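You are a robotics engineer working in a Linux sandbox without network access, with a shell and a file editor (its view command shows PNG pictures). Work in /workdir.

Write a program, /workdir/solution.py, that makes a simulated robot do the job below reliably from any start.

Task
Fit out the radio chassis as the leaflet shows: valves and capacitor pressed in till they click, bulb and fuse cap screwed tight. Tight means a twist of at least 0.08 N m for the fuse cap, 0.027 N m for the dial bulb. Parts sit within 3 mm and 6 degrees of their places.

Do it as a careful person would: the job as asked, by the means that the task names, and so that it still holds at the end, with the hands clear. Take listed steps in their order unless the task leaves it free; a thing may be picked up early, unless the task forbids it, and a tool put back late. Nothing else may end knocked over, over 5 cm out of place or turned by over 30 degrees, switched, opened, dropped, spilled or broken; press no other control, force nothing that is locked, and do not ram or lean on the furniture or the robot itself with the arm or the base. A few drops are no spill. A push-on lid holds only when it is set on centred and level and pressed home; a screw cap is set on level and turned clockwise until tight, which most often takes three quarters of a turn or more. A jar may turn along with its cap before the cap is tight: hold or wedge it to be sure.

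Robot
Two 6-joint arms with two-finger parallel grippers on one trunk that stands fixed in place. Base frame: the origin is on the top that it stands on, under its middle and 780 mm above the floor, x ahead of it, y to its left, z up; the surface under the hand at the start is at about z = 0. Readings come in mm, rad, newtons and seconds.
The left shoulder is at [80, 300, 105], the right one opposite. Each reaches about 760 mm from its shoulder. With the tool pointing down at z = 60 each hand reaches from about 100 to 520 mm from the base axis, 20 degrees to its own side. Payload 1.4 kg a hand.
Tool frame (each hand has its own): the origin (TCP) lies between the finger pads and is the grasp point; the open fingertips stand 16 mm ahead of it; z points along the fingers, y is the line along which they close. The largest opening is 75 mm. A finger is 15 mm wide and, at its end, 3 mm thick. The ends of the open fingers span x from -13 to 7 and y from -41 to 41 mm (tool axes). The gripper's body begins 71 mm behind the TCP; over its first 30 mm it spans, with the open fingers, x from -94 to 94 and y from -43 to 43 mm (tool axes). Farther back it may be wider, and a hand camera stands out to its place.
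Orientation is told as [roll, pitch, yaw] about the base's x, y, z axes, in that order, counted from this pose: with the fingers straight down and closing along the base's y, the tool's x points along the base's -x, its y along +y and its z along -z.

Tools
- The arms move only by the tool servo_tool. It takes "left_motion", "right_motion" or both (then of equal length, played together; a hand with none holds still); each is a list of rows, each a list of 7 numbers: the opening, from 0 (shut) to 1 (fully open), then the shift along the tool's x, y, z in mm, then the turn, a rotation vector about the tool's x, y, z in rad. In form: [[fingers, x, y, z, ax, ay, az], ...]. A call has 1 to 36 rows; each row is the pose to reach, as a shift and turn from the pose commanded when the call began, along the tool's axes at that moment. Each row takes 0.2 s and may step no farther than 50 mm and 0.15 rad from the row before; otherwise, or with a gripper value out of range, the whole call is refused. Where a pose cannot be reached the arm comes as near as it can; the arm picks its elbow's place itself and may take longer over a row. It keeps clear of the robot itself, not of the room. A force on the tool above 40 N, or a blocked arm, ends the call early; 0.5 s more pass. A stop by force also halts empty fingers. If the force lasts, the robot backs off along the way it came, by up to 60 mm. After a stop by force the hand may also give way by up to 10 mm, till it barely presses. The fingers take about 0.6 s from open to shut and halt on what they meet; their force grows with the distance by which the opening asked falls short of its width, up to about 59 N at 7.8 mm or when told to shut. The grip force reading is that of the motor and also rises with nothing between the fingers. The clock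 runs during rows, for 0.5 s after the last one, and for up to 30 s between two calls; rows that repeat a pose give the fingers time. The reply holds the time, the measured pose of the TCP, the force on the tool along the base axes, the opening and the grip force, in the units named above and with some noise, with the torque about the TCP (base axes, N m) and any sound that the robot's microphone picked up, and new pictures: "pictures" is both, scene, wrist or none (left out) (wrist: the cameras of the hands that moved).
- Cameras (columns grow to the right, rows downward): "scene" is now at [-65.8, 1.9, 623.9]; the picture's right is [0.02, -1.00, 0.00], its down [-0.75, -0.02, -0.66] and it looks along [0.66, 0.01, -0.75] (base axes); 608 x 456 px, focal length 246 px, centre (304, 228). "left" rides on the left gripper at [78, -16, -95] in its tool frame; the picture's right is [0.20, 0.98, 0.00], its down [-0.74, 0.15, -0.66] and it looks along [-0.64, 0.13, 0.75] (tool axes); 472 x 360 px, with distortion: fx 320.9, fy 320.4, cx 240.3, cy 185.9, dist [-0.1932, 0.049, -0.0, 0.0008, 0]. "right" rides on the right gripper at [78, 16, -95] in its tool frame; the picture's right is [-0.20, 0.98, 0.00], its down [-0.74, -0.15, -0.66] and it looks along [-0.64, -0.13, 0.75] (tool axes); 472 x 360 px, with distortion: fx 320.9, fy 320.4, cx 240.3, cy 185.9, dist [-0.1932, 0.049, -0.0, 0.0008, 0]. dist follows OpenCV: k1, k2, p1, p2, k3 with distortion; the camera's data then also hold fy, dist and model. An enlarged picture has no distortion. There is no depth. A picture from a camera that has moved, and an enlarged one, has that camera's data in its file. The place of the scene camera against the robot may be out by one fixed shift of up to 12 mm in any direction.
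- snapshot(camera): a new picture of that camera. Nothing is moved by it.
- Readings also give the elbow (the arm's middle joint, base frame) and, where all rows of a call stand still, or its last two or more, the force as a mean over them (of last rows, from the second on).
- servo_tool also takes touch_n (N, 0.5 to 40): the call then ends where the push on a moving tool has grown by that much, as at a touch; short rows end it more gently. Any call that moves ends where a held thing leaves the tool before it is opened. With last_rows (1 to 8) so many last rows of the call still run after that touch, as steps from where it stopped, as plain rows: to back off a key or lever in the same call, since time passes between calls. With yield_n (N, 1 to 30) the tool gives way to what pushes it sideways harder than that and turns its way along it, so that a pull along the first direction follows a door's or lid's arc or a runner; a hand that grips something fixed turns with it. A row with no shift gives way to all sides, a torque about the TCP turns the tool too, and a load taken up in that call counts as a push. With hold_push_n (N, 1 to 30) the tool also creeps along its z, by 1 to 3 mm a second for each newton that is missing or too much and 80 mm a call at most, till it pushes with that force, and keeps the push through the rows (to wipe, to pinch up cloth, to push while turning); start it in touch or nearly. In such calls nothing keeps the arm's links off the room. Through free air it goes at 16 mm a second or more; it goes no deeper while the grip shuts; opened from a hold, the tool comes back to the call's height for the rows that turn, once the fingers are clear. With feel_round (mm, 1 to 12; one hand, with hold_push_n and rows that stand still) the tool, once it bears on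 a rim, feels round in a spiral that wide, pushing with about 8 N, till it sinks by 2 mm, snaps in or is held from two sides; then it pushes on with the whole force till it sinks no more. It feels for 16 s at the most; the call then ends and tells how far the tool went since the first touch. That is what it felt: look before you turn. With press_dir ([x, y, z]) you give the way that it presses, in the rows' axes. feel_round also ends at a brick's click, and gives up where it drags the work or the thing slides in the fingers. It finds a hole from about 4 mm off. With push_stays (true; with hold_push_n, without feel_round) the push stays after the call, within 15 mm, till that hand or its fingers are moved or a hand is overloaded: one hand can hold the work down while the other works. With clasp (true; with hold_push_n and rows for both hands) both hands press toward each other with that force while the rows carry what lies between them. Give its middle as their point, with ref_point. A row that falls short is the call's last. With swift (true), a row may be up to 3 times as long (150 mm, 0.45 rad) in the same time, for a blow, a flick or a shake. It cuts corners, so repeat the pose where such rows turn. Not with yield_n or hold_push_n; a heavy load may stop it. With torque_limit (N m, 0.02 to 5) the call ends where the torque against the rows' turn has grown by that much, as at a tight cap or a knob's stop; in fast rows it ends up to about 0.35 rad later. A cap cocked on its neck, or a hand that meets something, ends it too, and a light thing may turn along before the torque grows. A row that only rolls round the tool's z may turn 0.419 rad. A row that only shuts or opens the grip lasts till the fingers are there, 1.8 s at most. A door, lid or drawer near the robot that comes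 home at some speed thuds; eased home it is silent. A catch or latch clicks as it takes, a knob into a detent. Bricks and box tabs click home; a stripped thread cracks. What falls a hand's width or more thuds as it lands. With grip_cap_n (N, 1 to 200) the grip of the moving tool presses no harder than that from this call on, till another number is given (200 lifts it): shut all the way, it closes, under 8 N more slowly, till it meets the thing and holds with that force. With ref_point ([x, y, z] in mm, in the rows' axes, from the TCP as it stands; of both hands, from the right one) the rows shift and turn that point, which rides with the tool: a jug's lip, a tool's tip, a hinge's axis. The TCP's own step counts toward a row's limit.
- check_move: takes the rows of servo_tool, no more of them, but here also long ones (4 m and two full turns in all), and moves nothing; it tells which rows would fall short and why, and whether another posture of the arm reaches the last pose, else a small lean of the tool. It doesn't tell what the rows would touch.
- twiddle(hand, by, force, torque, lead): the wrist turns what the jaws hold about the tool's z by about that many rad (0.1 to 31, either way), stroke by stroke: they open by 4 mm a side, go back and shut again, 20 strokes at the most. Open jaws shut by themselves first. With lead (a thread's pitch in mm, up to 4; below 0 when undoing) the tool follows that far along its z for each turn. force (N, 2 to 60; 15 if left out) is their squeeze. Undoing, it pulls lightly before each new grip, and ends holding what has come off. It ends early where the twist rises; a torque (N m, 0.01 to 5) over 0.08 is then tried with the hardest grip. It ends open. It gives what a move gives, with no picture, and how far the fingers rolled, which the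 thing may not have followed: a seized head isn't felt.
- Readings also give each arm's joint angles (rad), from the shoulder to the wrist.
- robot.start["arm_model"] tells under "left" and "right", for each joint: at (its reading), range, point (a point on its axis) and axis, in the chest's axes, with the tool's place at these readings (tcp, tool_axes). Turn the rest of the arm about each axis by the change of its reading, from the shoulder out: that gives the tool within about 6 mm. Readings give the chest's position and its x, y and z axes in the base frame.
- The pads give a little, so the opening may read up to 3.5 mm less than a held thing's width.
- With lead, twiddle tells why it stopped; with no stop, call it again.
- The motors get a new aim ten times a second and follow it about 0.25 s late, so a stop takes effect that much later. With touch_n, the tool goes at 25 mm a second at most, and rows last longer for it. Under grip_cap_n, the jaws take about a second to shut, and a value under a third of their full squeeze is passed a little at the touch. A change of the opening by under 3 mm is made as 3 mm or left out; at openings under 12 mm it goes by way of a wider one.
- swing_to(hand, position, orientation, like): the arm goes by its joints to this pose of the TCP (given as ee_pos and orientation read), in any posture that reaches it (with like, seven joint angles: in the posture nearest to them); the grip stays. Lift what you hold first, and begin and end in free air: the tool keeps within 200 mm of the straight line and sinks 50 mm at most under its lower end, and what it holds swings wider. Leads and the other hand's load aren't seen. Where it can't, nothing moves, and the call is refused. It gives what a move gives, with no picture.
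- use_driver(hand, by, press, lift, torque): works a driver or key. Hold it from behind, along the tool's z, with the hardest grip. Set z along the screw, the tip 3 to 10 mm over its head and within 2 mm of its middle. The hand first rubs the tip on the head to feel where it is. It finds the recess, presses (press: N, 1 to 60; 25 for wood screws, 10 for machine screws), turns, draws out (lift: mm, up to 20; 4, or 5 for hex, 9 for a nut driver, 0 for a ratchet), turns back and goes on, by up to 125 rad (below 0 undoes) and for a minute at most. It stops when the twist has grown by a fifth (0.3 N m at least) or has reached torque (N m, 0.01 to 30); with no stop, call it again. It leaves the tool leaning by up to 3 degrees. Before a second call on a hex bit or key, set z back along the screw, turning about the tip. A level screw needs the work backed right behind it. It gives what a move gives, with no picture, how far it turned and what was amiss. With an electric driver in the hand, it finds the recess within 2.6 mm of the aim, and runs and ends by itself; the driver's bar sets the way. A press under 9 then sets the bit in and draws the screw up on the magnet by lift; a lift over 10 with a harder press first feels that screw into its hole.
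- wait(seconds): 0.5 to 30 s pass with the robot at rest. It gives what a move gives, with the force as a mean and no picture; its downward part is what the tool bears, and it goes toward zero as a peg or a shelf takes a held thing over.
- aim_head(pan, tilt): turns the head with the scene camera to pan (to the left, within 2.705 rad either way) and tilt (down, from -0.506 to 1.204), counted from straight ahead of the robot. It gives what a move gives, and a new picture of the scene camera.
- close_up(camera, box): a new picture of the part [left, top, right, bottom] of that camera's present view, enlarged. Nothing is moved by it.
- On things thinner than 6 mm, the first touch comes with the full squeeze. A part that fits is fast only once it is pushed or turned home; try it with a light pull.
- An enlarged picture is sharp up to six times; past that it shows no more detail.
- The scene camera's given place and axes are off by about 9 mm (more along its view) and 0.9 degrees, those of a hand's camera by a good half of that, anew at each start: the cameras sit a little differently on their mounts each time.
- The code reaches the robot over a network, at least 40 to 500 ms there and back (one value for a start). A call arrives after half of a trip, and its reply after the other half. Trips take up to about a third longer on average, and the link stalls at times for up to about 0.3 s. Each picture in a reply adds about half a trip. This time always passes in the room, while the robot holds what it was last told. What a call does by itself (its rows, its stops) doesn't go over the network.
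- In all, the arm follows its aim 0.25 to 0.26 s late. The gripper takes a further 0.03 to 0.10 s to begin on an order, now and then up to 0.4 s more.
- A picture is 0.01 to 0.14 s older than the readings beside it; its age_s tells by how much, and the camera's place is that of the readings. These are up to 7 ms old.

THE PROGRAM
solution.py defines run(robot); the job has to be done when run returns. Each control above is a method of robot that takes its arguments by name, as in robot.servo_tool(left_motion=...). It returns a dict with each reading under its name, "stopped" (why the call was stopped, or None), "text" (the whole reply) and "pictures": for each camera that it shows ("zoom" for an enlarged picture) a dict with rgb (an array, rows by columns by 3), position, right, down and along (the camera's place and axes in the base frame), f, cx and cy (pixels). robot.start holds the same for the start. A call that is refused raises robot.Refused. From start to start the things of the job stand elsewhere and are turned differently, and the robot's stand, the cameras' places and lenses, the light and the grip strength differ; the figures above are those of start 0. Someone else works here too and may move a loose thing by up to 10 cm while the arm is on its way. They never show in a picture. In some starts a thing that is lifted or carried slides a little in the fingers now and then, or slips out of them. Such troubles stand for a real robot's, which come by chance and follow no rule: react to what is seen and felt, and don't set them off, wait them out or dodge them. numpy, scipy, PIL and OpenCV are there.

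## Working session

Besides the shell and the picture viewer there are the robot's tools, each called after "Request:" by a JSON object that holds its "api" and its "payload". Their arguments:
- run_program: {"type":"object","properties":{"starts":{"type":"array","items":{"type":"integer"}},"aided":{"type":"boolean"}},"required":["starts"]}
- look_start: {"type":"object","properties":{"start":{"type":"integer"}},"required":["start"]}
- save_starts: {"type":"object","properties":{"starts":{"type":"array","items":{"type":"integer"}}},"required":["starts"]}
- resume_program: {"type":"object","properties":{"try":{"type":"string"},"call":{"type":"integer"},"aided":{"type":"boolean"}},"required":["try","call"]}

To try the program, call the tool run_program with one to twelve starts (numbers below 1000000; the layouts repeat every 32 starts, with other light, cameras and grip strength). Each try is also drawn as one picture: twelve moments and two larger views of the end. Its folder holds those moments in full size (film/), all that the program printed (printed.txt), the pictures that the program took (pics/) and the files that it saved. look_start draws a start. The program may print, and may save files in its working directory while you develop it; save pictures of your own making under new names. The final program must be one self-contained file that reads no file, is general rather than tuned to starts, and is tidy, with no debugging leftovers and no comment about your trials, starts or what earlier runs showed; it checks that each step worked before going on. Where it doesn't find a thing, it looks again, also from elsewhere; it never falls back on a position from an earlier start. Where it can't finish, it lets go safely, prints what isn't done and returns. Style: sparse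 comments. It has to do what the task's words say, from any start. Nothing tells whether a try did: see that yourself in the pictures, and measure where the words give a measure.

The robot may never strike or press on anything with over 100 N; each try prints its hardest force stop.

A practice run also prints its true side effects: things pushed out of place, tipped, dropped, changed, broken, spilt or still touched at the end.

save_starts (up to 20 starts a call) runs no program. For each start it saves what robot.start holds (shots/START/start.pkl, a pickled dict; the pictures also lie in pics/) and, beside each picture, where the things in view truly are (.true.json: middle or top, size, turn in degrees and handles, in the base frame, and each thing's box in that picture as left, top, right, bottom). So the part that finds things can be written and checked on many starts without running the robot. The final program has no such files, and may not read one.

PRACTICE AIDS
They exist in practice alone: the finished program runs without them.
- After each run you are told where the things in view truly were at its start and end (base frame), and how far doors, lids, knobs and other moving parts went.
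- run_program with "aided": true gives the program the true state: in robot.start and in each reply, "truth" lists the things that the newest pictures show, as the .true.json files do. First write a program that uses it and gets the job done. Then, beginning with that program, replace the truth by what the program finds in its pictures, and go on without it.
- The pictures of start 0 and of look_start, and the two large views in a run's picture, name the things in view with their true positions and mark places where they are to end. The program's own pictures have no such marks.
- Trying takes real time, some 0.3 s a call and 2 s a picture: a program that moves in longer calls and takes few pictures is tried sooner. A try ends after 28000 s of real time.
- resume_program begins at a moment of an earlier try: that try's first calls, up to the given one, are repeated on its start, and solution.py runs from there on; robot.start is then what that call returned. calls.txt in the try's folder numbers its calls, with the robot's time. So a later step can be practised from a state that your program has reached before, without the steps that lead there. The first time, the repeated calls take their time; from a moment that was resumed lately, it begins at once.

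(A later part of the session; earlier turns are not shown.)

```bash
cd /workdir; cat src/kin.py src/model.py
```

```text
"""Fits out the radio chassis: finds each part, stands it up if need be, and sets it in its socket."""
import cv2
import numpy as np
from scipy import ndimage
from scipy.spatial import ConvexHull
from scipy.spatial.transform import Rotation as Rot

cv2.setNumThreads(1)


class Trouble(Exception):
    """A step has not gone as it should."""


class Loosened(Trouble):
    """A part was heard to pop out of its socket."""


# ---------------------------------------------------------------- geometry

UP = np.array([0.0, 0.0, 1.0])
DOWN = np.diag([-1.0, 1.0, -1.0])


def unit(v):
    v = np.asarray(v, float)
    return v / np.maximum(np.linalg.norm(v, axis=-1, keepdims=True), 1e-12)


def rot(v):
    return Rot.from_rotvec(v).as_matrix()


def about(axis, angle):
    """Turns about the x, y or z axis, as 4 x 4 matrices."""
    T = np.zeros(np.shape(angle) + (4, 4)) + np.eye(4)
    i, j = (axis + 1) % 3, (axis + 2) % 3
    T[..., i, i] = T[..., j, j] = np.cos(angle)
    T[..., j, i] = np.sin(angle)
    T[..., i, j] = -np.sin(angle)
    return T


def pose(R, p):
    T = np.eye(4)
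    T[:3, :3], T[:3, 3] = R, p
    return T


def shift(p):
    T = np.zeros(np.shape(p)[:-1] + (4, 4)) + np.eye(4)
    T[..., :3, 3] = p
    return T


def inv(T):
    return np.linalg.inv(T)


def apply(T, P):
    P = np.asarray(P, float)
    return P @ np.swapaxes(T[..., :3, :3], -1, -2) + (T[..., None, :3, 3] if T.ndim > 2 and P.ndim > 1 else T[..., :3, 3])


def shifted(x):
    return pose(rot(x[3:6]), x[:3])


def twist_of(T):
    return np.r_[T[:3, 3], Rot.from_matrix(T[:3, :3]).as_rotvec()]


def between(A, B, share):
    return A @ shifted(share * twist_of(inv(A) @ B))


def angle_between(a, b):
    return np.arccos(np.clip((unit(a) * unit(b)).sum(-1), -1, 1))


def turn_to(a, b):
    """The least turn that takes direction a to b."""
    return pose(rot(unit(np.cross(a, b)) * angle_between(a, b)), [0, 0, 0])


def corners(lo, hi):
    return np.array([[x, y, z] for x in (lo[0], hi[0]) for y in (lo[1], hi[1]) for z in (lo[2], hi[2])], float)


def heading(azimuth, lean, roll=0.0):
    """Tool axes that lean from straight down toward the azimuth, the camera underneath."""
    return rot([0, 0, azimuth]) @ rot([0, -lean, 0]) @ DOWN @ rot([0, 0, roll])


class Block:
    """A convex body, for hiding what lies behind it."""

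    def __init__(self, points):
        hull = ConvexHull(points)
        self.points = hull.points[hull.vertices]
        self.planes = np.unique(hull.equations.round(4), axis=0)
        self.centre = (self.points.max(0) + self.points.min(0)) / 2
        self.radius = np.linalg.norm(self.points - self.centre, axis=1).max()

    def entry(self, P, d, grow):
        """After what share of the way d from each point the body is met; infinite where it is not."""
        P, d = np.broadcast_arrays(P, d)
        t = np.clip(((self.centre - P) * d).sum(1) / (d * d).sum(1), 0, 1)
        near = np.linalg.norm(P + t[:, None] * d - self.centre, axis=1) < self.radius + grow
        share = np.full(len(P), np.inf)
        if near.any():
            out = P[near] @ self.planes[:, :3].T + self.planes[:, 3] - grow
            rate = d[near] @ self.planes[:, :3].T
            t = -out / np.where(np.abs(rate) < 1e-9, 1e-9, rate)
            enter = np.where(rate < 0, t, 0).max(1, initial=0)
            share[near] = np.where(enter < np.where(rate >= 0, t, 1).min(1, initial=1), enter, np.inf)
        return share

    def hides(self, P, eye, grow):
        return np.isfinite(self.entry(P, eye - P, grow))


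class Solid:
    """A box, or with two half sizes a cylinder, to keep clear of."""

    def __init__(self, T, half):
        self.back, self.half = inv(T).astype(np.float32), np.array(half, np.float32)

    def distance(self, P):
        x, y, z = self.back[:3, :3] @ P.reshape(-1, 3).T + self.back[:3, 3:]
        sides = [np.sqrt(x * x + y * y)] if len(self.half) == 2 else [np.abs(x), np.abs(y)]
        d = np.array(sides + [np.abs(z)]) - self.half[:, None]
        return (np.sqrt((np.maximum(d, 0) ** 2).sum(0)) + np.minimum(d.max(0), 0)).reshape(P.shape[:-1])


def box_solid(lo, hi, T=np.eye(4)):
    return Solid(T @ shift((np.array(lo) + hi) / 2), (np.array(hi) - lo) / 2)


def rod_solid(a, b, radius):
    return Solid(shift((a + b) / 2) @ turn_to(UP, b - a + 1e-6), [radius, np.linalg.norm(b - a) / 2])


def clearance(groups, solids, enough):
    """The least gap to any solid, for groups of balls (centres for each alternative, radii)."""
    gap = np.full(len(groups[0][0]), float(enough))
    for P, radii in groups:
        P = P.astype(np.float32)
        middle = P.mean(1)
        size = (np.linalg.norm(P[0] - middle[0], axis=1) + radii).max()
        for solid in solids:
            near = (solid.distance(middle) - size < gap) & (gap > -8)
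            if near.any():
                gap[near] = np.minimum(gap[near], (solid.distance(P[near]) - radii).min(1))
    return gap



# ---------------------------------------------------------------- the kit, in the chassis frame (mm)

PLATE = 56.8
BOARD = 9.0
# x, y, outer radius, inner radius, height
TUBES = {
    'bulb': (-7.55, -146.0, 7.45, 5.0, 9.6),
    'fuse': (45.7, -135.95, 10.0, 6.4, 19.7),
    'large valve': (40.65, 43.25, 20.3, 16.75, 8.5),
    'capacitor': (40.65, -18.2, 18.85, 15.15, 8.5),
    'red valve': (40.65, -77.6, 17.35, 13.65, 8.5),
    'left': (-39.8, 125.8, 14.8, 11.25, 8.5),
    'middle': (-39.8, 13.05, 14.8, 11.25, 8.5),
    'right': (-39.8, -99.7, 14.8, 11.25, 8.5),
}
FRAMES = {'silver coil': (-39.8, 69.4, 15.5, 13.4, 8.45), 'copper coil': (-39.8, -43.3, 15.5, 13.4, 8.45)}
SOCKETS = {**TUBES, **FRAMES}
BODY = ([-80, -162, BOARD], [80, 162, PLATE])
CORE = ([23.2, 88.85, PLATE], [58.4, 153.7, PLATE + 51.5])
WINDING = ([11, 100, PLATE + 6], [71, 143, PLATE + 46])
KNOBS = [([-94, y - 12, 25], [-80, y + 12, 52]) for y in (-135, 135)]
CHASSIS = [Block(corners(*box)) for box in [BODY, CORE, WINDING] + KNOBS]
BOARD_BOX = ([-115, -375, 0], [115, 375, BOARD])
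HOLDERS = [(-75, -215, 12.5, 8), (-75, -277, 12, 8)]
LEAFLET, LEAFLET_POSE = ([0, -212, 0], [60, 212, 330]), shift([117, 0, 0]) @ about(1, 0.63)
FURNITURE = [(block, np.eye(4)) for block in CHASSIS] + [(Block(corners(*LEAFLET)), LEAFLET_POSE)]
BULK = [box_solid(*box) for box in [BODY, CORE, WINDING] + KNOBS] + [box_solid(*LEAFLET, LEAFLET_POSE)]
FIXTURES = BULK + [Solid(shift([x, y, BOARD]), [r, h]) for x, y, r, h in HOLDERS]
FIXTURES += [Solid(shift([x, y, PLATE]), [r] * (1 + (name in FRAMES)) + [h]) for name, (x, y, r, _, h) in SOCKETS.items()]
COLLARS = [(Block(np.vstack([circle(r, z, 4)[0] for z in (0, h)])), shift([x, y, PLATE])) for x, y, r, _, h in TUBES.values()]
COLLARS += [(Block(corners([-r, -r, 0], [r, r, h])), shift([x, y, PLATE])) for x, y, r, _, h in FRAMES.values()]
COLLARS += [(Block(np.vstack([circle(r, z, 4)[0] for z in (0, h)])), shift([x, y, BOARD])) for x, y, r, h in HOLDERS]
PLATE_SPOTS = [(-55, -138), (-38, -138), (-60, -14), (-60, 41), (-60, -72), (-60, 98), (0, -110)]
FLOORS = [box_solid(*BOARD_BOX), box_solid([-900, -900, -80], [900, 900, 0])]


def chassis_edges(eye, step):
    lines = []
    for x, y, outer, inner, h in TUBES.values():
        lines += [circle(r, PLATE + h, step, (x, y))[:2] for r in (outer, inner)]
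        P, tangent, out = circle(outer, PLATE, step, (x, y))
        near = out @ (eye - [x, y, 0]) > outer
        lines.append((P[near], tangent[near]))
        P, tangent, _ = circle(inner, PLATE, step, (x, y))
        mouth = P + (eye - P) * h / max(eye[2] - PLATE, 1)
        clear = np.hypot(mouth[:, 0] - x, mouth[:, 1] - y) < inner - 0.5
        lines.append((P[clear], tangent[clear]))
    for x, y, outer, inner, h in FRAMES.values():
        lines += box_edges([x - outer, y - outer, PLATE], [x + outer, y + outer, PLATE + h], eye, step)
        rim = corners([x - inner, y - inner, PLATE + h], [x + inner, y + inner, PLATE + h])[[0, 2, 6, 4, 0]]
        lines += [segment(a, b, step) for a, b in zip(rim, rim[1:])]
    rim = corners([-79.2, -162, PLATE], [79.2, 162, PLATE])[[0, 2, 6, 4, 0]]
    lines += [segment(a, b, 2 * step) for a, b in zip(rim, rim[1:])]
    lines += [circle(2.2, PLATE + 1.1, step, (-73.2, y))[:2] for y in np.linspace(-154, 154, 6)]
    lines += box_edges(*CORE, eye, 1.5 * step)
    P, tangent = joined(lines)
    seen = ~(CHASSIS[1].hides(P, eye, -1) | CHASSIS[2].hides(P, eye, 1))
    return P[seen], tangent[seen]


def landmarks(eye, step):
    P, tangent = joined(box_edges(*BOARD_BOX, eye, 3 * step) + [circle(r, BOARD + h, step, (x, y))[:2] for x, y, r, h in HOLDERS])
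    seen = ~hidden(P, eye, FURNITURE)
    return joined([(P[seen], tangent[seen]), chassis_edges(eye, step)])


# ranges of brightness, warmth and redness against the board
COLOURS = {
    'dark': [(-9, -0.45), (-0.45, 0.1), (-0.1, 0.2)],
    'grey': [(-0.9, 0.35), (-0.5, -0.14), (-0.08, 0.15)],
    'metal': [(-0.4, 9), (-0.55, -0.14), (-0.1, 0.15)],
    'amber': [(-0.8, 9), (0.1, 1.2), (-0.9, -0.22)],
    'red': [(-9, 9), (0, 1.5), (0.4, 2)],
    'blue': [(-9, 9), (-1.5, -0.5), (-0.05, 0.4)],
    'copper': [(-9, 9), (0.52, 2), (-0.35, 0.35)],
}


class Kind:
    """A kind of part: its outline as (height, radius), the circles that show on it, where to grip it, and its colours upward.

    Where both ends have the same shape, spot is the height and radius of the dark spot that one of them has."""

    def __init__(self, name, outline, marks, grips, zones, core=None, spot=None, square=False, rise=35, squeeze=200):
        self.name, self.outline, self.marks, self.grips, self.square = name, outline, marks, grips, square
        self.borders, self.colours = zones[1::2], np.array([list(COLOURS).index(colour) for colour in zones[::2]])
        self.length, self.radius = outline[-1][0], max(r for _, r in outline)
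        self.spot, self.rise, self.squeeze = spot, rise, squeeze
        self.usual = 0.67 if core else 0.73 if 'metal' == zones[-1] else 0.77  # how well it matches a picture
        self.core = []
        if core:
            low, high, disc, stem, dome = core
            self.core = [(low, 0), (low, disc), (low + 0.6, disc), (low + 0.6, stem),
                         (high - 0.6, stem), (high - 0.6, disc), (high, disc), (high, 0)]
            self.opaque = np.array(self.core + outline[2:4] + [(z, stem) for z in np.linspace(low, high, 8)] + [dome]).T
        r = self.radius
        self.box = ([-r, -r, 0], [r, r, self.length])
        rings = [circle(r, z, r / 2)[0] for z, r in outline if r > 0]
        self.block = Block(corners(*self.box) if square else np.vstack(rings))
        self.middle = shift([0, 0, self.length / 2])

    def width(self, height):
        return 2 * np.interp(height + np.arange(-8, 9), *np.array(self.outline).T).max()

    def contour(self, eye, step):
        if self.square:
            dot = [circle(*self.spot[::-1], step)[:2]] if eye[2] > self.length + 10 else []
            return joined(box_edges(*self.box, eye, step, 1.0, step >= 2) + dot)
        lines = lathe_edges(self.outline, self.marks, eye, step)
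        if not self.core:
            return joined(lines)
        P, tangent = joined(lines + lathe_edges(self.core, [self.core[2][0], self.core[5][0]], eye, step))
        z, r = self.opaque
        share = (z - P[:, 2:]) / (eye[2] - P[:, 2:] + 1e-9)
        passing = np.hypot(*(P[:, k:k + 1] + share * (eye[k] - P[:, k:k + 1]) for k in (0, 1)))
        seen = ~((share > 0) & (share < 1) & (passing < r - 0.3)).any(1)
        return P[seen], tangent[seen]

    def frame(self, T, border):
        return apply(T, corners(np.subtract(self.box[0], border), np.add(self.box[1], border)))

    def solid(self, T):
        return Solid(T @ self.middle, [self.radius] * (1 + self.square) + [self.length / 2])

    def balls(self):
        radius = self.radius * (1.3 if self.square else 1.05)
        heights = np.linspace(0.7 * radius, self.length - 0.7 * radius, 5)
        return np.c_[heights[:, None] * UP, np.full(5, radius)]


SMALL = Kind('small valve', [(0, 0), (0, 9.8), (1.4, 10.7), (20, 10.7), (20.1, 10.55), (53, 10.5), (59.1, 8), (62, 2.3), (62, 0)],
             [20], [42, 34], ['dark', 20, 'grey'], core=(23.4, 45.6, 8.1, 5.4, (53.5, 9.6)))
LARGE = Kind('large valve', [(0, 0), (0, 15.6), (1.2, 16.4), (19.6, 16.4), (19.7, 14.5), (23.9, 15.15), (54.7, 19.5),
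                             (74.1, 14.05), (83.8, 13.5), (91, 4.05), (91, 0)], [19.6], [54], ['dark', 20, 'grey'],
             core=(23.1, 74.3, 12.4, 8.1, (80, 12.9)))
RED = Kind('red valve', [(0, 0), (0, 13.15), (19.6, 13.15), (25.1, 13.45), (47.1, 15.8), (67.4, 11.55), (79, 4), (79, 0)],
           [0, 19.6, 79], [47], ['dark', 20, 'red'])
CAPACITOR = Kind('capacitor', [(0, 0), (0, 13.85), (1.7, 14.85), (49.6, 15), (55.9, 15.05), (66.6, 14.6), (68, 12.2), (68, 0)],
                 [49.6, 55.9, 68], [48, 38], ['blue', 50, 'metal', 56, 'blue'])
BULB = Kind('bulb', [(0, 0), (0, 3.7), (1.4, 4.7), (11.8, 4.9), (16.9, 7.8), (28.5, 7.7), (31.7, 5.7), (34, 3.8), (34, 0)],
            [11.8], [24], ['amber'], squeeze=25)
FUSE = Kind('fuse', [(0, 0), (0, 6.35), (6.6, 6.45), (29, 6.45), (36, 6.35), (36, 0)], [0, 6.6, 29, 36], [30], ['metal'])
CAP = Kind('fuse cap', [(0, 0), (0, 10.4), (0, 13.35), (30, 13.35), (30, 0)], [0, 30], [20], ['dark'], spot=(0, 10.4))
CAN = Kind('screening can', [(0, 0), (0, 16.75), (12.3, 16.85), (54.4, 16.85), (67.7, 16.7), (70, 15.05), (70, 4.85), (70, 0)],
           [0, 12.3, 54.4, 67.7, 70], [48, 38], ['dark', 0, 'metal'], rise=72)
COPPER, SILVER = (Kind(name, [(0, 0), (0, 13), (56, 13), (56, 0)], [], [44, 36], [colour], spot=(56.5, 3.9), square=True)
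                  for name, colour in [('copper coil', 'copper'), ('silver coil', 'metal')])
KINDS = [BULB, FUSE, CAP, LARGE, CAPACITOR, RED, SMALL, CAN, COPPER, SILVER]
KIT = KINDS + [SMALL, CAN] * 2

# ---------------------------------------------------------------- the hand, in the tool frame

FULL = 75.0
TIP = 16.8
FINGER_OUTLINE = np.array([[-39, 1.4, -23.5], [-5, -0.2, 14.9], [6.5, 0.3, 17], [7.65, 2.6, 16.5], [8, 7.4, -11], [8.1, 23.8, -50.5]])
FINGER = [Block([[-5, 0, 15], [6.5, 0, 17], [7.6, 2.6, 16.5], [-5, 2.6, 15], [8, 0.5, -11], [8, 7.4, -11], [-28, 1, -11], [-28, 6, -11]]),
          Block([[8, 0.5, -11], [8, 7.4, -11], [-28, 1, -11], [-28, 6, -11], [9, 2, -60], [9, 25, -60], [8.1, 24, -50],
                 [-80, 2, -60], [-80, 25, -60]])]
PALM = Block(corners([-94, -45, -101], [12, 45, -60]))


def finger_edges(opening):
    def contour(eye, step):
        sides = [(FINGER_OUTLINE + [0, opening / 2, 0]) * [1, s, 1] for s in (1, -1)]
        return joined([segment(a, b, step) for side in sides for a, b in zip(side, side[1:])])
    return contour


def finger_balls():
    balls = []
    for z in (TIP - 0.5, 12, 7, 1, -5, -11, -19, -28, -38, -48, -58):
        back = max(-5.5 - 1.2 * (TIP - z), -86)
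        thick = np.interp(-z, [-TIP, 11, 50], [2.6, 7.4, 24])
        margin = np.interp(-z, [-TIP, 0, 50], [0.5, 1.0, 4.0])
        for x in np.linspace(back, 7.6, 3 + int((7.6 - back) / (9 if z > -12 else 22))):
            balls += [[x, 0.5 + margin, z, margin], [x, thick, z, margin]]
    return np.array(balls)


FINGER_BALLS = finger_balls()
PALM_BALLS = np.array([[x, y, -80, 18] for x in (-80, -42, -4) for y in (-34, 0, 34)] + [[-44, 0, z, 40] for z in (-115, -150)])
CAMERA_BALLS = np.array([[15, -8, -125, 16], [48, -13, -119, 16], [86, -18, -107, 25]])
# the wrist and its motor, in the frame of the wrist's yaw joint
WRIST_BALLS = np.array([[0, 0, 0, 44]] + [[x, y, z, 26] for x in (-73, -45) for y in (-12, 12) for z in (-26, 10)])


def hand_balls(opening, side):
    """Groups of balls (x, y, z, radius) that cover the hand."""
    fingers = np.vstack([(FINGER_BALLS + [0, opening / 2, 0, 0]) * [1, s, 1, 1] for s in (1, -1)])
    ends = fingers[:, 2] > -20
    return [fingers[ends], fingers[~ends], np.vstack([PALM_BALLS, CAMERA_BALLS * [1, side, 1, 1]])]


def hand_covers(T, opening):
    return [(block, T @ np.diag([1, s, 1, 1]) @ shift([0, opening / 2, 0])) for block in FINGER for s in (1, -1)] + [(PALM, T)]
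```

```bash
cd /workdir; cat src/arm.py src/look.py
```

```text
# ---------------------------------------------------------------- the arms

JOINTS = [0, 1, 3, 4, 5, 6]
LINKS = np.array([[20, 0, 0], [0, 0, 264.0], [-60, 0, 245.0], [0, 0, 74.05], [44.05, 0, 166.33]])
LINK_MASS = np.array([1.47, 0.98, 0.47, 0.4, 0.75])
# shift and turn of the foot, joint offsets, give per N m, shift and turn of the camera
CAL_SPREAD = np.r_[[12] * 3, 0.004, 0.004, 0.02, [0.02] * 3, [0.06] * 3, 1e-4, 0.001, 0.002, 0.004, 0.004, 1e-4, [7] * 3, [0.008] * 3]
CAL_USUAL = np.r_[np.zeros(12), 0, 0.0005, 0.0015, 0.003, 0.003, 0, np.zeros(6)]


def frames(q):
    """Shoulder, elbow, wrist pitch, wrist yaw and tool for joint angles q, from the arm's foot."""
    q = np.moveaxis(np.asarray(q, float), -1, 0)
    found = [about(2, q[0]) @ shift(LINKS[0])]
    for angle, link in zip(q[1:4], LINKS[1:4]):
        found.append(found[-1] @ about(1, angle) @ shift(link))
    return found + [found[-1] @ about(0, q[4]) @ about(2, q[5]) @ shift(LINKS[4])]


def angles_for(T):
    """Inverse of frames; beyond reach the elbow comes out straight."""
    wrist = apply(T, -LINKS[4])
    yaw = np.arctan2(wrist[..., 1], wrist[..., 0])
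    M = about(2, -yaw) @ T
    pitch = np.arctan2(M[..., 0, 2], M[..., 2, 2]) % (2 * np.pi)
    r = np.hypot(wrist[..., 0], wrist[..., 1]) - LINKS[0, 0] - LINKS[3, 2] * np.sin(pitch)
    z = wrist[..., 2] - LINKS[3, 2] * np.cos(pitch)
    upper, fore = np.linalg.norm(LINKS[1:3], axis=1)
    bend = np.arccos(np.clip((r * r + z * z - upper ** 2 - fore ** 2) / (2 * upper * fore), -1, 1))
    shoulder = np.arctan2(r, z) - np.arctan2(fore * np.sin(bend), upper + fore * np.cos(bend))
    elbow = bend - np.arctan2(LINKS[2, 0], LINKS[2, 2])
    return np.stack([yaw, shoulder, elbow, pitch - shoulder - elbow, -np.arcsin(np.clip(M[..., 1, 2], -1, 1)),
                     np.arctan2(M[..., 1, 0], M[..., 1, 1])], -1)


def gravity_load(q):
    F = frames(q)
    points = np.array([np.zeros(3)] + [f[:3, 3] for f in F[:4]] + [F[3][:3, 3]])
    axes = np.array([UP] + [F[0][:3, 1]] * 3 + [F[3][:3, 0], F[4][:3, 2]])
    centres = np.vstack([(points[1:4] + points[2:5]) / 2, apply(F[4], [[-44, 0, -131], [-44, 0, -90]])])
    lever = centres[None] - points[:, None]
    moment = axes[:, None, 1] * lever[..., 0] - axes[:, None, 0] * lever[..., 1]
    return (moment * np.triu(np.ones((6, 5)), -1)) @ LINK_MASS * 9.81e-3


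class Arm:
    """One arm, with the model that maps its readings to where the hand truly is."""

    def __init__(self, robot, hand):
        self.robot, self.hand = robot, hand
        self.side = side = 1 if hand == 'left' else -1
        start, model = robot.start, robot.start['arm_model'][hand]
        chest = pose(np.array(start['chest axes']).T, start['chest position'])
        self.root = chest @ shift([*model['point'][0][:2], model['point'][1][2]])
        ends = (np.array(model['range'])[JOINTS].T - [0, 0, 0, 0, np.pi / 2, 0]) * [-side, 1, 1, 1, -side, -side]
        self.lo, self.hi = np.maximum(ends.min(0), [-1.9, -0.9, 0.45, -9, -1.35, -9]), np.minimum(ends.max(0), [1.9, 9, 2.8, 9, 1.35, 9])
        self.reply = start
        self.grip, self.clicked, self.barred = 1.0, False, []
        self.load = self.hold = None
        self.stand = self.nudge = np.eye(4)
        self.cal = CAL_USUAL.copy()
        self.sightings = []
        self.finger_sighting = None
        self.mount = inv(self.read) @ camera_pose(start['pictures'][hand])
        self.looks = 1

    def reading(self, name):
        return self.reply[self.hand + '_' + name]

    @property
    def opening(self):
        return self.reading('opening')

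    @property
    def read(self):
        return pose(Rot.from_euler('xyz', self.reading('orientation')).as_matrix() @ DOWN, self.reading('ee_pos'))

    @property
    def motors(self):
        return angles_for(inv(self.root) @ self.read)

    @property
    def foot(self):
        return self.nudge @ self.stand @ self.root @ shifted(self.cal[:6])

    @property
    def held(self):
        return self.T @ self.hold

    @property
    def laden(self):
        return self.opening > self.load.kind.radius

    @property
    def inward(self):
        """Toward the arm's foot; a hand that presses down gives way in the other direction."""
        return unit((self.foot - self.T)[:3, 3] * [1, 1, 0])

    @property
    def rest(self):
        return self.stand @ pose(heading(self.side * 0.35, 0.75), [280, self.side * 380, 320])

    @property
    def lens(self):
        return self.mount @ shifted(self.cal[18:])

    def slack(self, q):
        return self.cal[6:12] + self.cal[12:18] * gravity_load(q)

    @property
    def q(self):
        return self.motors + self.slack(self.motors)

    @property
    def T(self):
        return self.tool_at(self.q)

    def tool_at(self, q):
        return self.foot @ frames(q)[4]

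    def joints_for(self, T):
        return angles_for(inv(self.foot) @ T)

    def room(self, q):
        """How far the joints are from their nearest stop."""
        motors = q - self.slack(np.array([0, 0.5, 1.3, 1.0, 0, 0]))
        room = np.minimum(motors - self.lo, self.hi - motors).min(-1)
        for barred in self.barred:
            room = np.where(np.abs(q - barred).max(-1) < 0.15, 0, room)
        return room

    def reading_for(self, q):
        return self.root @ frames(q - self.slack(q - self.slack(q)))[4]

    def calibrate(self):
        def misfit(cal):
            foot, lens = self.stand @ self.root @ shifted(cal[:6]), self.mount @ shifted(cal[18:])
            tools = frames(motors + cal[6:12] + cal[12:18] * loads)[4]
            errors = np.array(backs) @ foot @ tools @ lens
            errors = np.c_[errors[:, :3, 3], Rot.from_matrix(errors[:, :3, :3]).as_rotvec()]
            found = [np.einsum('kij,kj->ki', weights, errors).ravel(), (cal - CAL_USUAL) / CAL_SPREAD]
            if self.finger_sighting:
                found.append(self.finger_sighting[1] @ twist_of(self.finger_sighting[0] @ lens))
            return np.concatenate(found)

        motors, loads, backs, weights = (np.array(column) for column in zip(*self.sightings))
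        count = 6 * len(motors)
        for _ in range(3):
            r = misfit(self.cal)
            J = np.array([(misfit(self.cal + 1e-3 * s) - r) / 1e-3 for s in np.diag(CAL_SPREAD)]).T
            w = np.r_[np.repeat(1 / (1 + (r[:count].reshape(-1, 6) ** 2).sum(1) / 40), 6), np.ones(len(r) - count)]
            self.cal = self.cal - CAL_SPREAD * np.linalg.solve((J * w[:, None]).T @ J, J.T @ (w * r))

    def add_sighting(self, view, information):
        self.sightings.append((view.motors, gravity_load(view.motors), inv(view.T), whitener(information, 0.4, 0.0015)))
        self.calibrate()
        self.nudge = np.eye(4)

    def look(self, box=(0, 0, 472, 360)):
        view = View(self.robot.close_up(camera=self.hand, box=[float(b) for b in box])['pictures']['zoom'])
        self.looks += 1
        if self.looks < 8:
            self.mount = between(self.mount, inv(self.read) @ view.given, 1 / self.looks)
        view.motors = angles_for(inv(self.root) @ view.given @ inv(self.mount))
        view.tool = self.tool_at(view.motors + self.slack(view.motors))
        view.T = view.tool @ self.lens
        view.covers = hand_covers(view.tool, self.opening)
        return view

    def look_at(self, points):
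        return self.look(box_round(apply(inv(self.T @ self.lens), points), 300, (240, 186), (472, 360)))

    def send(self, rows, **options):
        rows = [[float(v) for v in row] for row in rows]
        self.reply = self.robot.servo_tool(**{self.hand + '_motion': rows}, **options)
        heard = ' '.join(line for line in self.reply['text'].splitlines() if line.startswith('heard'))
        self.clicked |= 'snap' in heard
        if 'pop' in heard:
            raise Loosened('a part has popped out of its socket')
        return self.reply

    def follow(self, path, step=40.0, turn=0.13, **options):
        """Runs through the joint angles in turn, by straight lines between them."""
        dense = [self.q]
        for q in path:
            dense += list(np.linspace(dense[-1], q, int(np.abs(q - dense[-1]).max() / 0.02) + 2)[1:])
        poses = frames(dense)[4]
        gaps = inv(poses[:-1]) @ poses[1:]
        effort = np.maximum(np.linalg.norm(gaps[:, :3, 3], axis=1) / step, Rot.from_matrix(gaps[:, :3, :3]).magnitude() / turn)
        way = np.r_[0, np.cumsum(effort + 1e-6)]
        marks = np.linspace(0, way[-1], int(way[-1] * 1.1) + 2)[1:]
        if len(marks) > 2:
            marks = np.r_[marks[:-1], marks[-1] - 0.3 * marks[0], marks[-1]]
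        goals = [self.reading_for(np.array([np.interp(m, way, column) for column in np.array(dense).T])) for m in marks]
        for chunk in np.array_split(np.arange(len(goals)), (len(goals) + 17) // 18):
            rows = [twist_of(inv(self.read) @ goals[k]) for k in chunk]
            self.send([[self.grip, *row] for row in [0.4 * rows[0]] * (len(rows) > 2) + rows], **options)
            if self.reply['stopped']:
                raise Trouble('the %s arm was stopped: %s' % (self.hand, self.reply['stopped']))
            if 'out of reach' in self.reply['text']:
                self.barred.append(dense[-1])
                raise Trouble('the %s arm does not get there' % self.hand)

    def glide(self, *goals, step=15.0, **options):
        """Takes the tool along straight lines."""
        poses = [self.T]
        for T in goals:
            poses += [between(poses[-1], T, share) for share in np.linspace(0, 1, 7)[1:]]
        self.follow(self.joints_for(np.array(poses[1:])), step, 0.1, **options)

    def trace(self, base, poses, **options):
        """One row for each pose, as a move from the base pose: the load that the arm bears now stays on."""
        q = self.joints_for(np.array([base] + list(poses)))
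        back = inv(self.reading_for(q[0]))
        return self.send([[self.grip, *twist_of(back @ self.reading_for(angles))] for angles in q[1:]], **options)

    def open_to(self, opening, rows=2, **options):
        self.grip = float(np.clip(opening / FULL, 0, 1))
        return self.send([[self.grip, 0, 0, 0, 0, 0, 0]] * rows, **options)

    def push(self, force, rows, **options):
        return self.send([[self.grip, 0, 0, 0, 0, 0, 0]] * rows, hold_push_n=force, press_dir=self.row_axis(-UP), **options)

    def stir(self, centre, width, force, rows):
        """Presses down and spirals out and back in, round a centre that is given from where the tool stands."""
        T, steps = self.T, np.arange(rows)
        radii, angles = np.interp(steps, [0, 0.45 * rows, rows - 1], [0.8, width, 0]), self.looks + steps * np.pi / 4
        ring = np.c_[radii * np.cos(angles), radii * np.sin(angles), 0 * angles] + np.multiply(centre, [1, 1, 0])
        self.trace(T, shift(ring) @ T, hold_push_n=force, press_dir=self.row_axis(-UP))

    def sway(self, foot, gap):
        """Sinks through the gap and a little farther while the load's foot swings round, to slip a tube over a rim."""
        T, steps = self.T, np.arange(32)
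        radii, angles = np.interp(steps, [0, 3, 26, 31], [1, 3, 5.5, 0]), self.looks + steps * np.pi / 4
        ring = np.c_[radii * np.cos(angles), radii * np.sin(angles), 0 * angles]
        turns = rot(0.011 * np.cross(ring, UP) + np.outer(0.015 * radii * np.sin(steps * np.pi / 3), UP))
        depths = np.linspace(0, gap[2] + 4, 32)
        ways = ring - gap * [1, 1, 0] - np.outer(depths, UP) + np.outer(0.4 * np.maximum(depths - gap[2], 0), self.inward)
        self.trace(T, [pose(R, foot + way) @ shift(-foot) @ T for R, way in zip(turns, ways)])

    def wriggle(self, point, force):
        """Presses down while twisting to and fro, and rocking a little, about the point."""
        steps = np.arange(1, 25) * np.pi / 4
        rock = 0.03 * np.sin(steps / 6)
        turns = rot(np.c_[rock * np.cos(0.7 * steps), rock * np.sin(0.7 * steps), 0.18 * np.sin(steps)])
        T = self.T
        self.trace(T, [pose(R, point) @ shift(-point) @ T for R in turns], hold_push_n=force, press_dir=self.row_axis(-UP))

    def row_axis(self, direction):
        """A true direction, in the axes that the rows are told in."""
        return [float(v) for v in unit((inv(self.read) @ self.reading_for(self.joints_for(shift(8 * unit(direction)) @ self.T)))[:3, 3])]

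    def gaps(self, q, opening, solids, held=None, enough=12.0, floors=()):
        """At each of the joint angles, how near the hand, its load and the forearm come to anything."""
        F = [self.foot @ f for f in frames(q)]
        groups = [(apply(F[4], balls[:, :3]), balls[:, 3]) for balls in hand_balls(opening, self.side)]
        shoulder, elbow, pitch = (f[:, None, :3, 3] for f in F[:3])
        palm, upper = groups[2][0] - shoulder, unit(elbow - shoulder)
        along = np.clip((palm * upper).sum(-1, keepdims=True), -100, LINKS[1, 2])
        own = (np.linalg.norm(palm - along * upper, axis=-1) - groups[2][1]).min(1) - 55
        own = np.minimum(own, clearance(groups, [Solid(self.foot @ shift([0, 0, -105]), [92, 65])], enough))
        groups.append((np.concatenate([elbow + s * (pitch - elbow) for s in (0, 0.25, 0.5, 0.75, 1)], 1), np.full(5, 48)))
        groups.append((apply(F[3], WRIST_BALLS[:, :3]), WRIST_BALLS[:, 3]))
        if held:
            balls = held[0].balls()
            groups.append((apply(F[4] @ held[1], balls[:, :3]), balls[:, 3]))
        gap = np.where(own > 0, clearance(groups, solids, enough), own)
        if floors:
            low = np.minimum((clearance(groups[:1], floors, 2) + 1) * enough / 3, clearance(groups[1:], floors, enough))
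            gap = np.minimum(gap, low)
        return gap

    def solids(self):
        F = [self.foot @ f for f in frames(self.q)]
        points = [f[:3, 3] for f in F[:4]]
        return [rod_solid(a - 30 * unit(b - a), b + 30 * unit(b - a), 55) for a, b in zip(points, points[1:])] + [
            box_solid([-100, -70, -200], [110, 70, 25], F[4]), box_solid([-100, -40, -50], [0, 40, 40], F[3])]


# ---------------------------------------------------------------- fitting what is known to pictures

def visible(view, contour, T, bodies=()):
    """The contour without what the hands and these bodies hide."""
    def rest(eye, step):
        P, tangent = contour(eye, step)
        keep = ~hidden(apply(T, P), view.T[:3, 3], list(view.covers) + list(bodies), 0.5)
        return P[keep], tangent[keep]
    return rest


def share_seen(kind, T, view, bodies):
    eye = apply(inv(T), view.T[:3, 3])
    return len(visible(view, kind.contour, T, bodies)(eye, 2.0)[0]) / len(kind.contour(eye, 2.0)[0])


def seek_chassis(view):
    """Tries places of the chassis all over the table, and sets the view's place by the best."""
    spots = np.array([[x, y, 0] for x in np.arange(320.0, 461, 5) for y in np.arange(-170.0, 171, 5)])
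    P, tangent = chassis_edges(view.T[:3, 3] - spots.mean(0), 12)
    best = (-np.inf, np.eye(4))
    for turn in about(2, np.arange(-0.3, 0.31, 0.03)):
        uv, ahead = (view.project(apply(turn, points) + spots[:, None]) for points in (P, P + 0.1 * tangent))
        score = view.edge_support(uv, ahead - uv, 2).mean(1)
        if score.max() > best[0]:
            best = (score.max(), shift(spots[score.argmax()]) @ turn)
    view.T, view.covers = inv(best[1]) @ view.T, []


def turn_onto_chassis(view, span):
    """Turns the view to where the chassis' edges fit best."""
    P, tangent = chassis_edges(view.T[:3, 3], 6)
    P, tangent = apply(inv(view.T), P), tangent @ view.T[:3, :3]
    keep = view.shows(view.pixels(P), -30) & (P[:, 2] > 20)
    P, tangent = P[keep], tangent[keep]
    angles, rolls = np.arange(-span, span + 1e-6, 0.013), round(span / 0.06)
    best = (-np.inf, np.eye(3))
    for roll in np.arange(-rolls, rolls + 1) * 0.035:
        for pitch in angles:
            turns = Rot.from_rotvec([[pitch, yaw, roll] for yaw in angles]).as_matrix()
            uv, ahead = view.pixels(P @ turns), view.pixels((P + 0.1 * tangent) @ turns)
            score = ((view.edge_support(uv, ahead - uv, 2) - 0.4) * view.shows(uv)).sum(1)
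            if score.max() > best[0]:
                best = (score.max(), turns[score.argmax()])
    view.T = view.T @ pose(best[1], [0, 0, 0])


def locate(views, widths, spread, bodies=(), marks=chassis_edges):
    """Sets the place of views from one camera by the chassis in them."""
    T = views[0].T
    fit = Fit([(view, visible(view, marks, np.eye(4), bodies)) for view in views],
              lambda x: [inv(T @ shifted(x))] * len(views), lambda x: x / np.repeat(spread, 3), np.zeros(6), widths, 3.0)
    for view in views:
        view.T = T @ shifted(fit.x)
    return fit


def displaced(kind, T, x, frame):
    """The part's pose after shifts and turns about its middle, along the frame's axes."""
    middle = T @ kind.middle
    poses = shift(middle[:3, 3] + x[..., :3] @ frame.T)
    poses[..., :3, :3] = rot(x[..., 3:] @ frame.T) @ middle[:3, :3]
    return poses @ inv(kind.middle)


def fit_part(kind, T, views, spread, widths, bodies=(), frame=np.eye(3)):
    """Fits the part near the pose T; spread holds the likely shifts and turns along the frame's axes."""
    backs, axis = np.array([inv(view.T) for view in views]), T[:3, 2] @ frame
    fit = Fit([(view, visible(view, kind.contour, T, bodies)) for view in views], lambda x: backs @ displaced(kind, T, x, frame),
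              lambda x: np.r_[x / spread, 0 if kind.square else 1e3 * x[3:] @ axis], np.zeros(6), widths, 1.5)
    fit.T = displaced(kind, T, fit.x, frame)
    fit.evidence = fit.count * (fit.score - 0.5)
    return fit


def refind(kind, T, view, spread, stray, bodies=(), frame=np.eye(3)):
    """Like fit_part, but also tries whether the part has strayed farther."""
    P, tangent = visible(view, kind.contour, T, bodies)(apply(inv(T), view.T[:3, 3]), 2.0)
    x = np.random.default_rng(0).normal(size=(600, 6)) * stray * np.linspace(0.1, 1.2, 600)[:, None]
    poses = np.array([aligned(kind, S, T) if not kind.square else S for S in displaced(kind, T, x, frame)])
    uv, ahead = view.project(apply(poses, P)), view.project(apply(poses, P + 0.1 * tangent))
    reach = max(2, 1.2 * view.f / np.linalg.norm((T @ kind.middle - view.T)[:3, 3]))
    support = (view.edge_support(uv, ahead - uv, reach) * view.shows(uv)).sum(1)
    near, *others = (fit_part(kind, S, [view], spread, [2, 1.5, 1, 0.5], bodies, frame) for S in [T, *poses[np.argsort(-support)[:3]]])
    far = max(others, key=lambda fit: fit.score)
    return far if far.score > near.score + 0.05 else near
```

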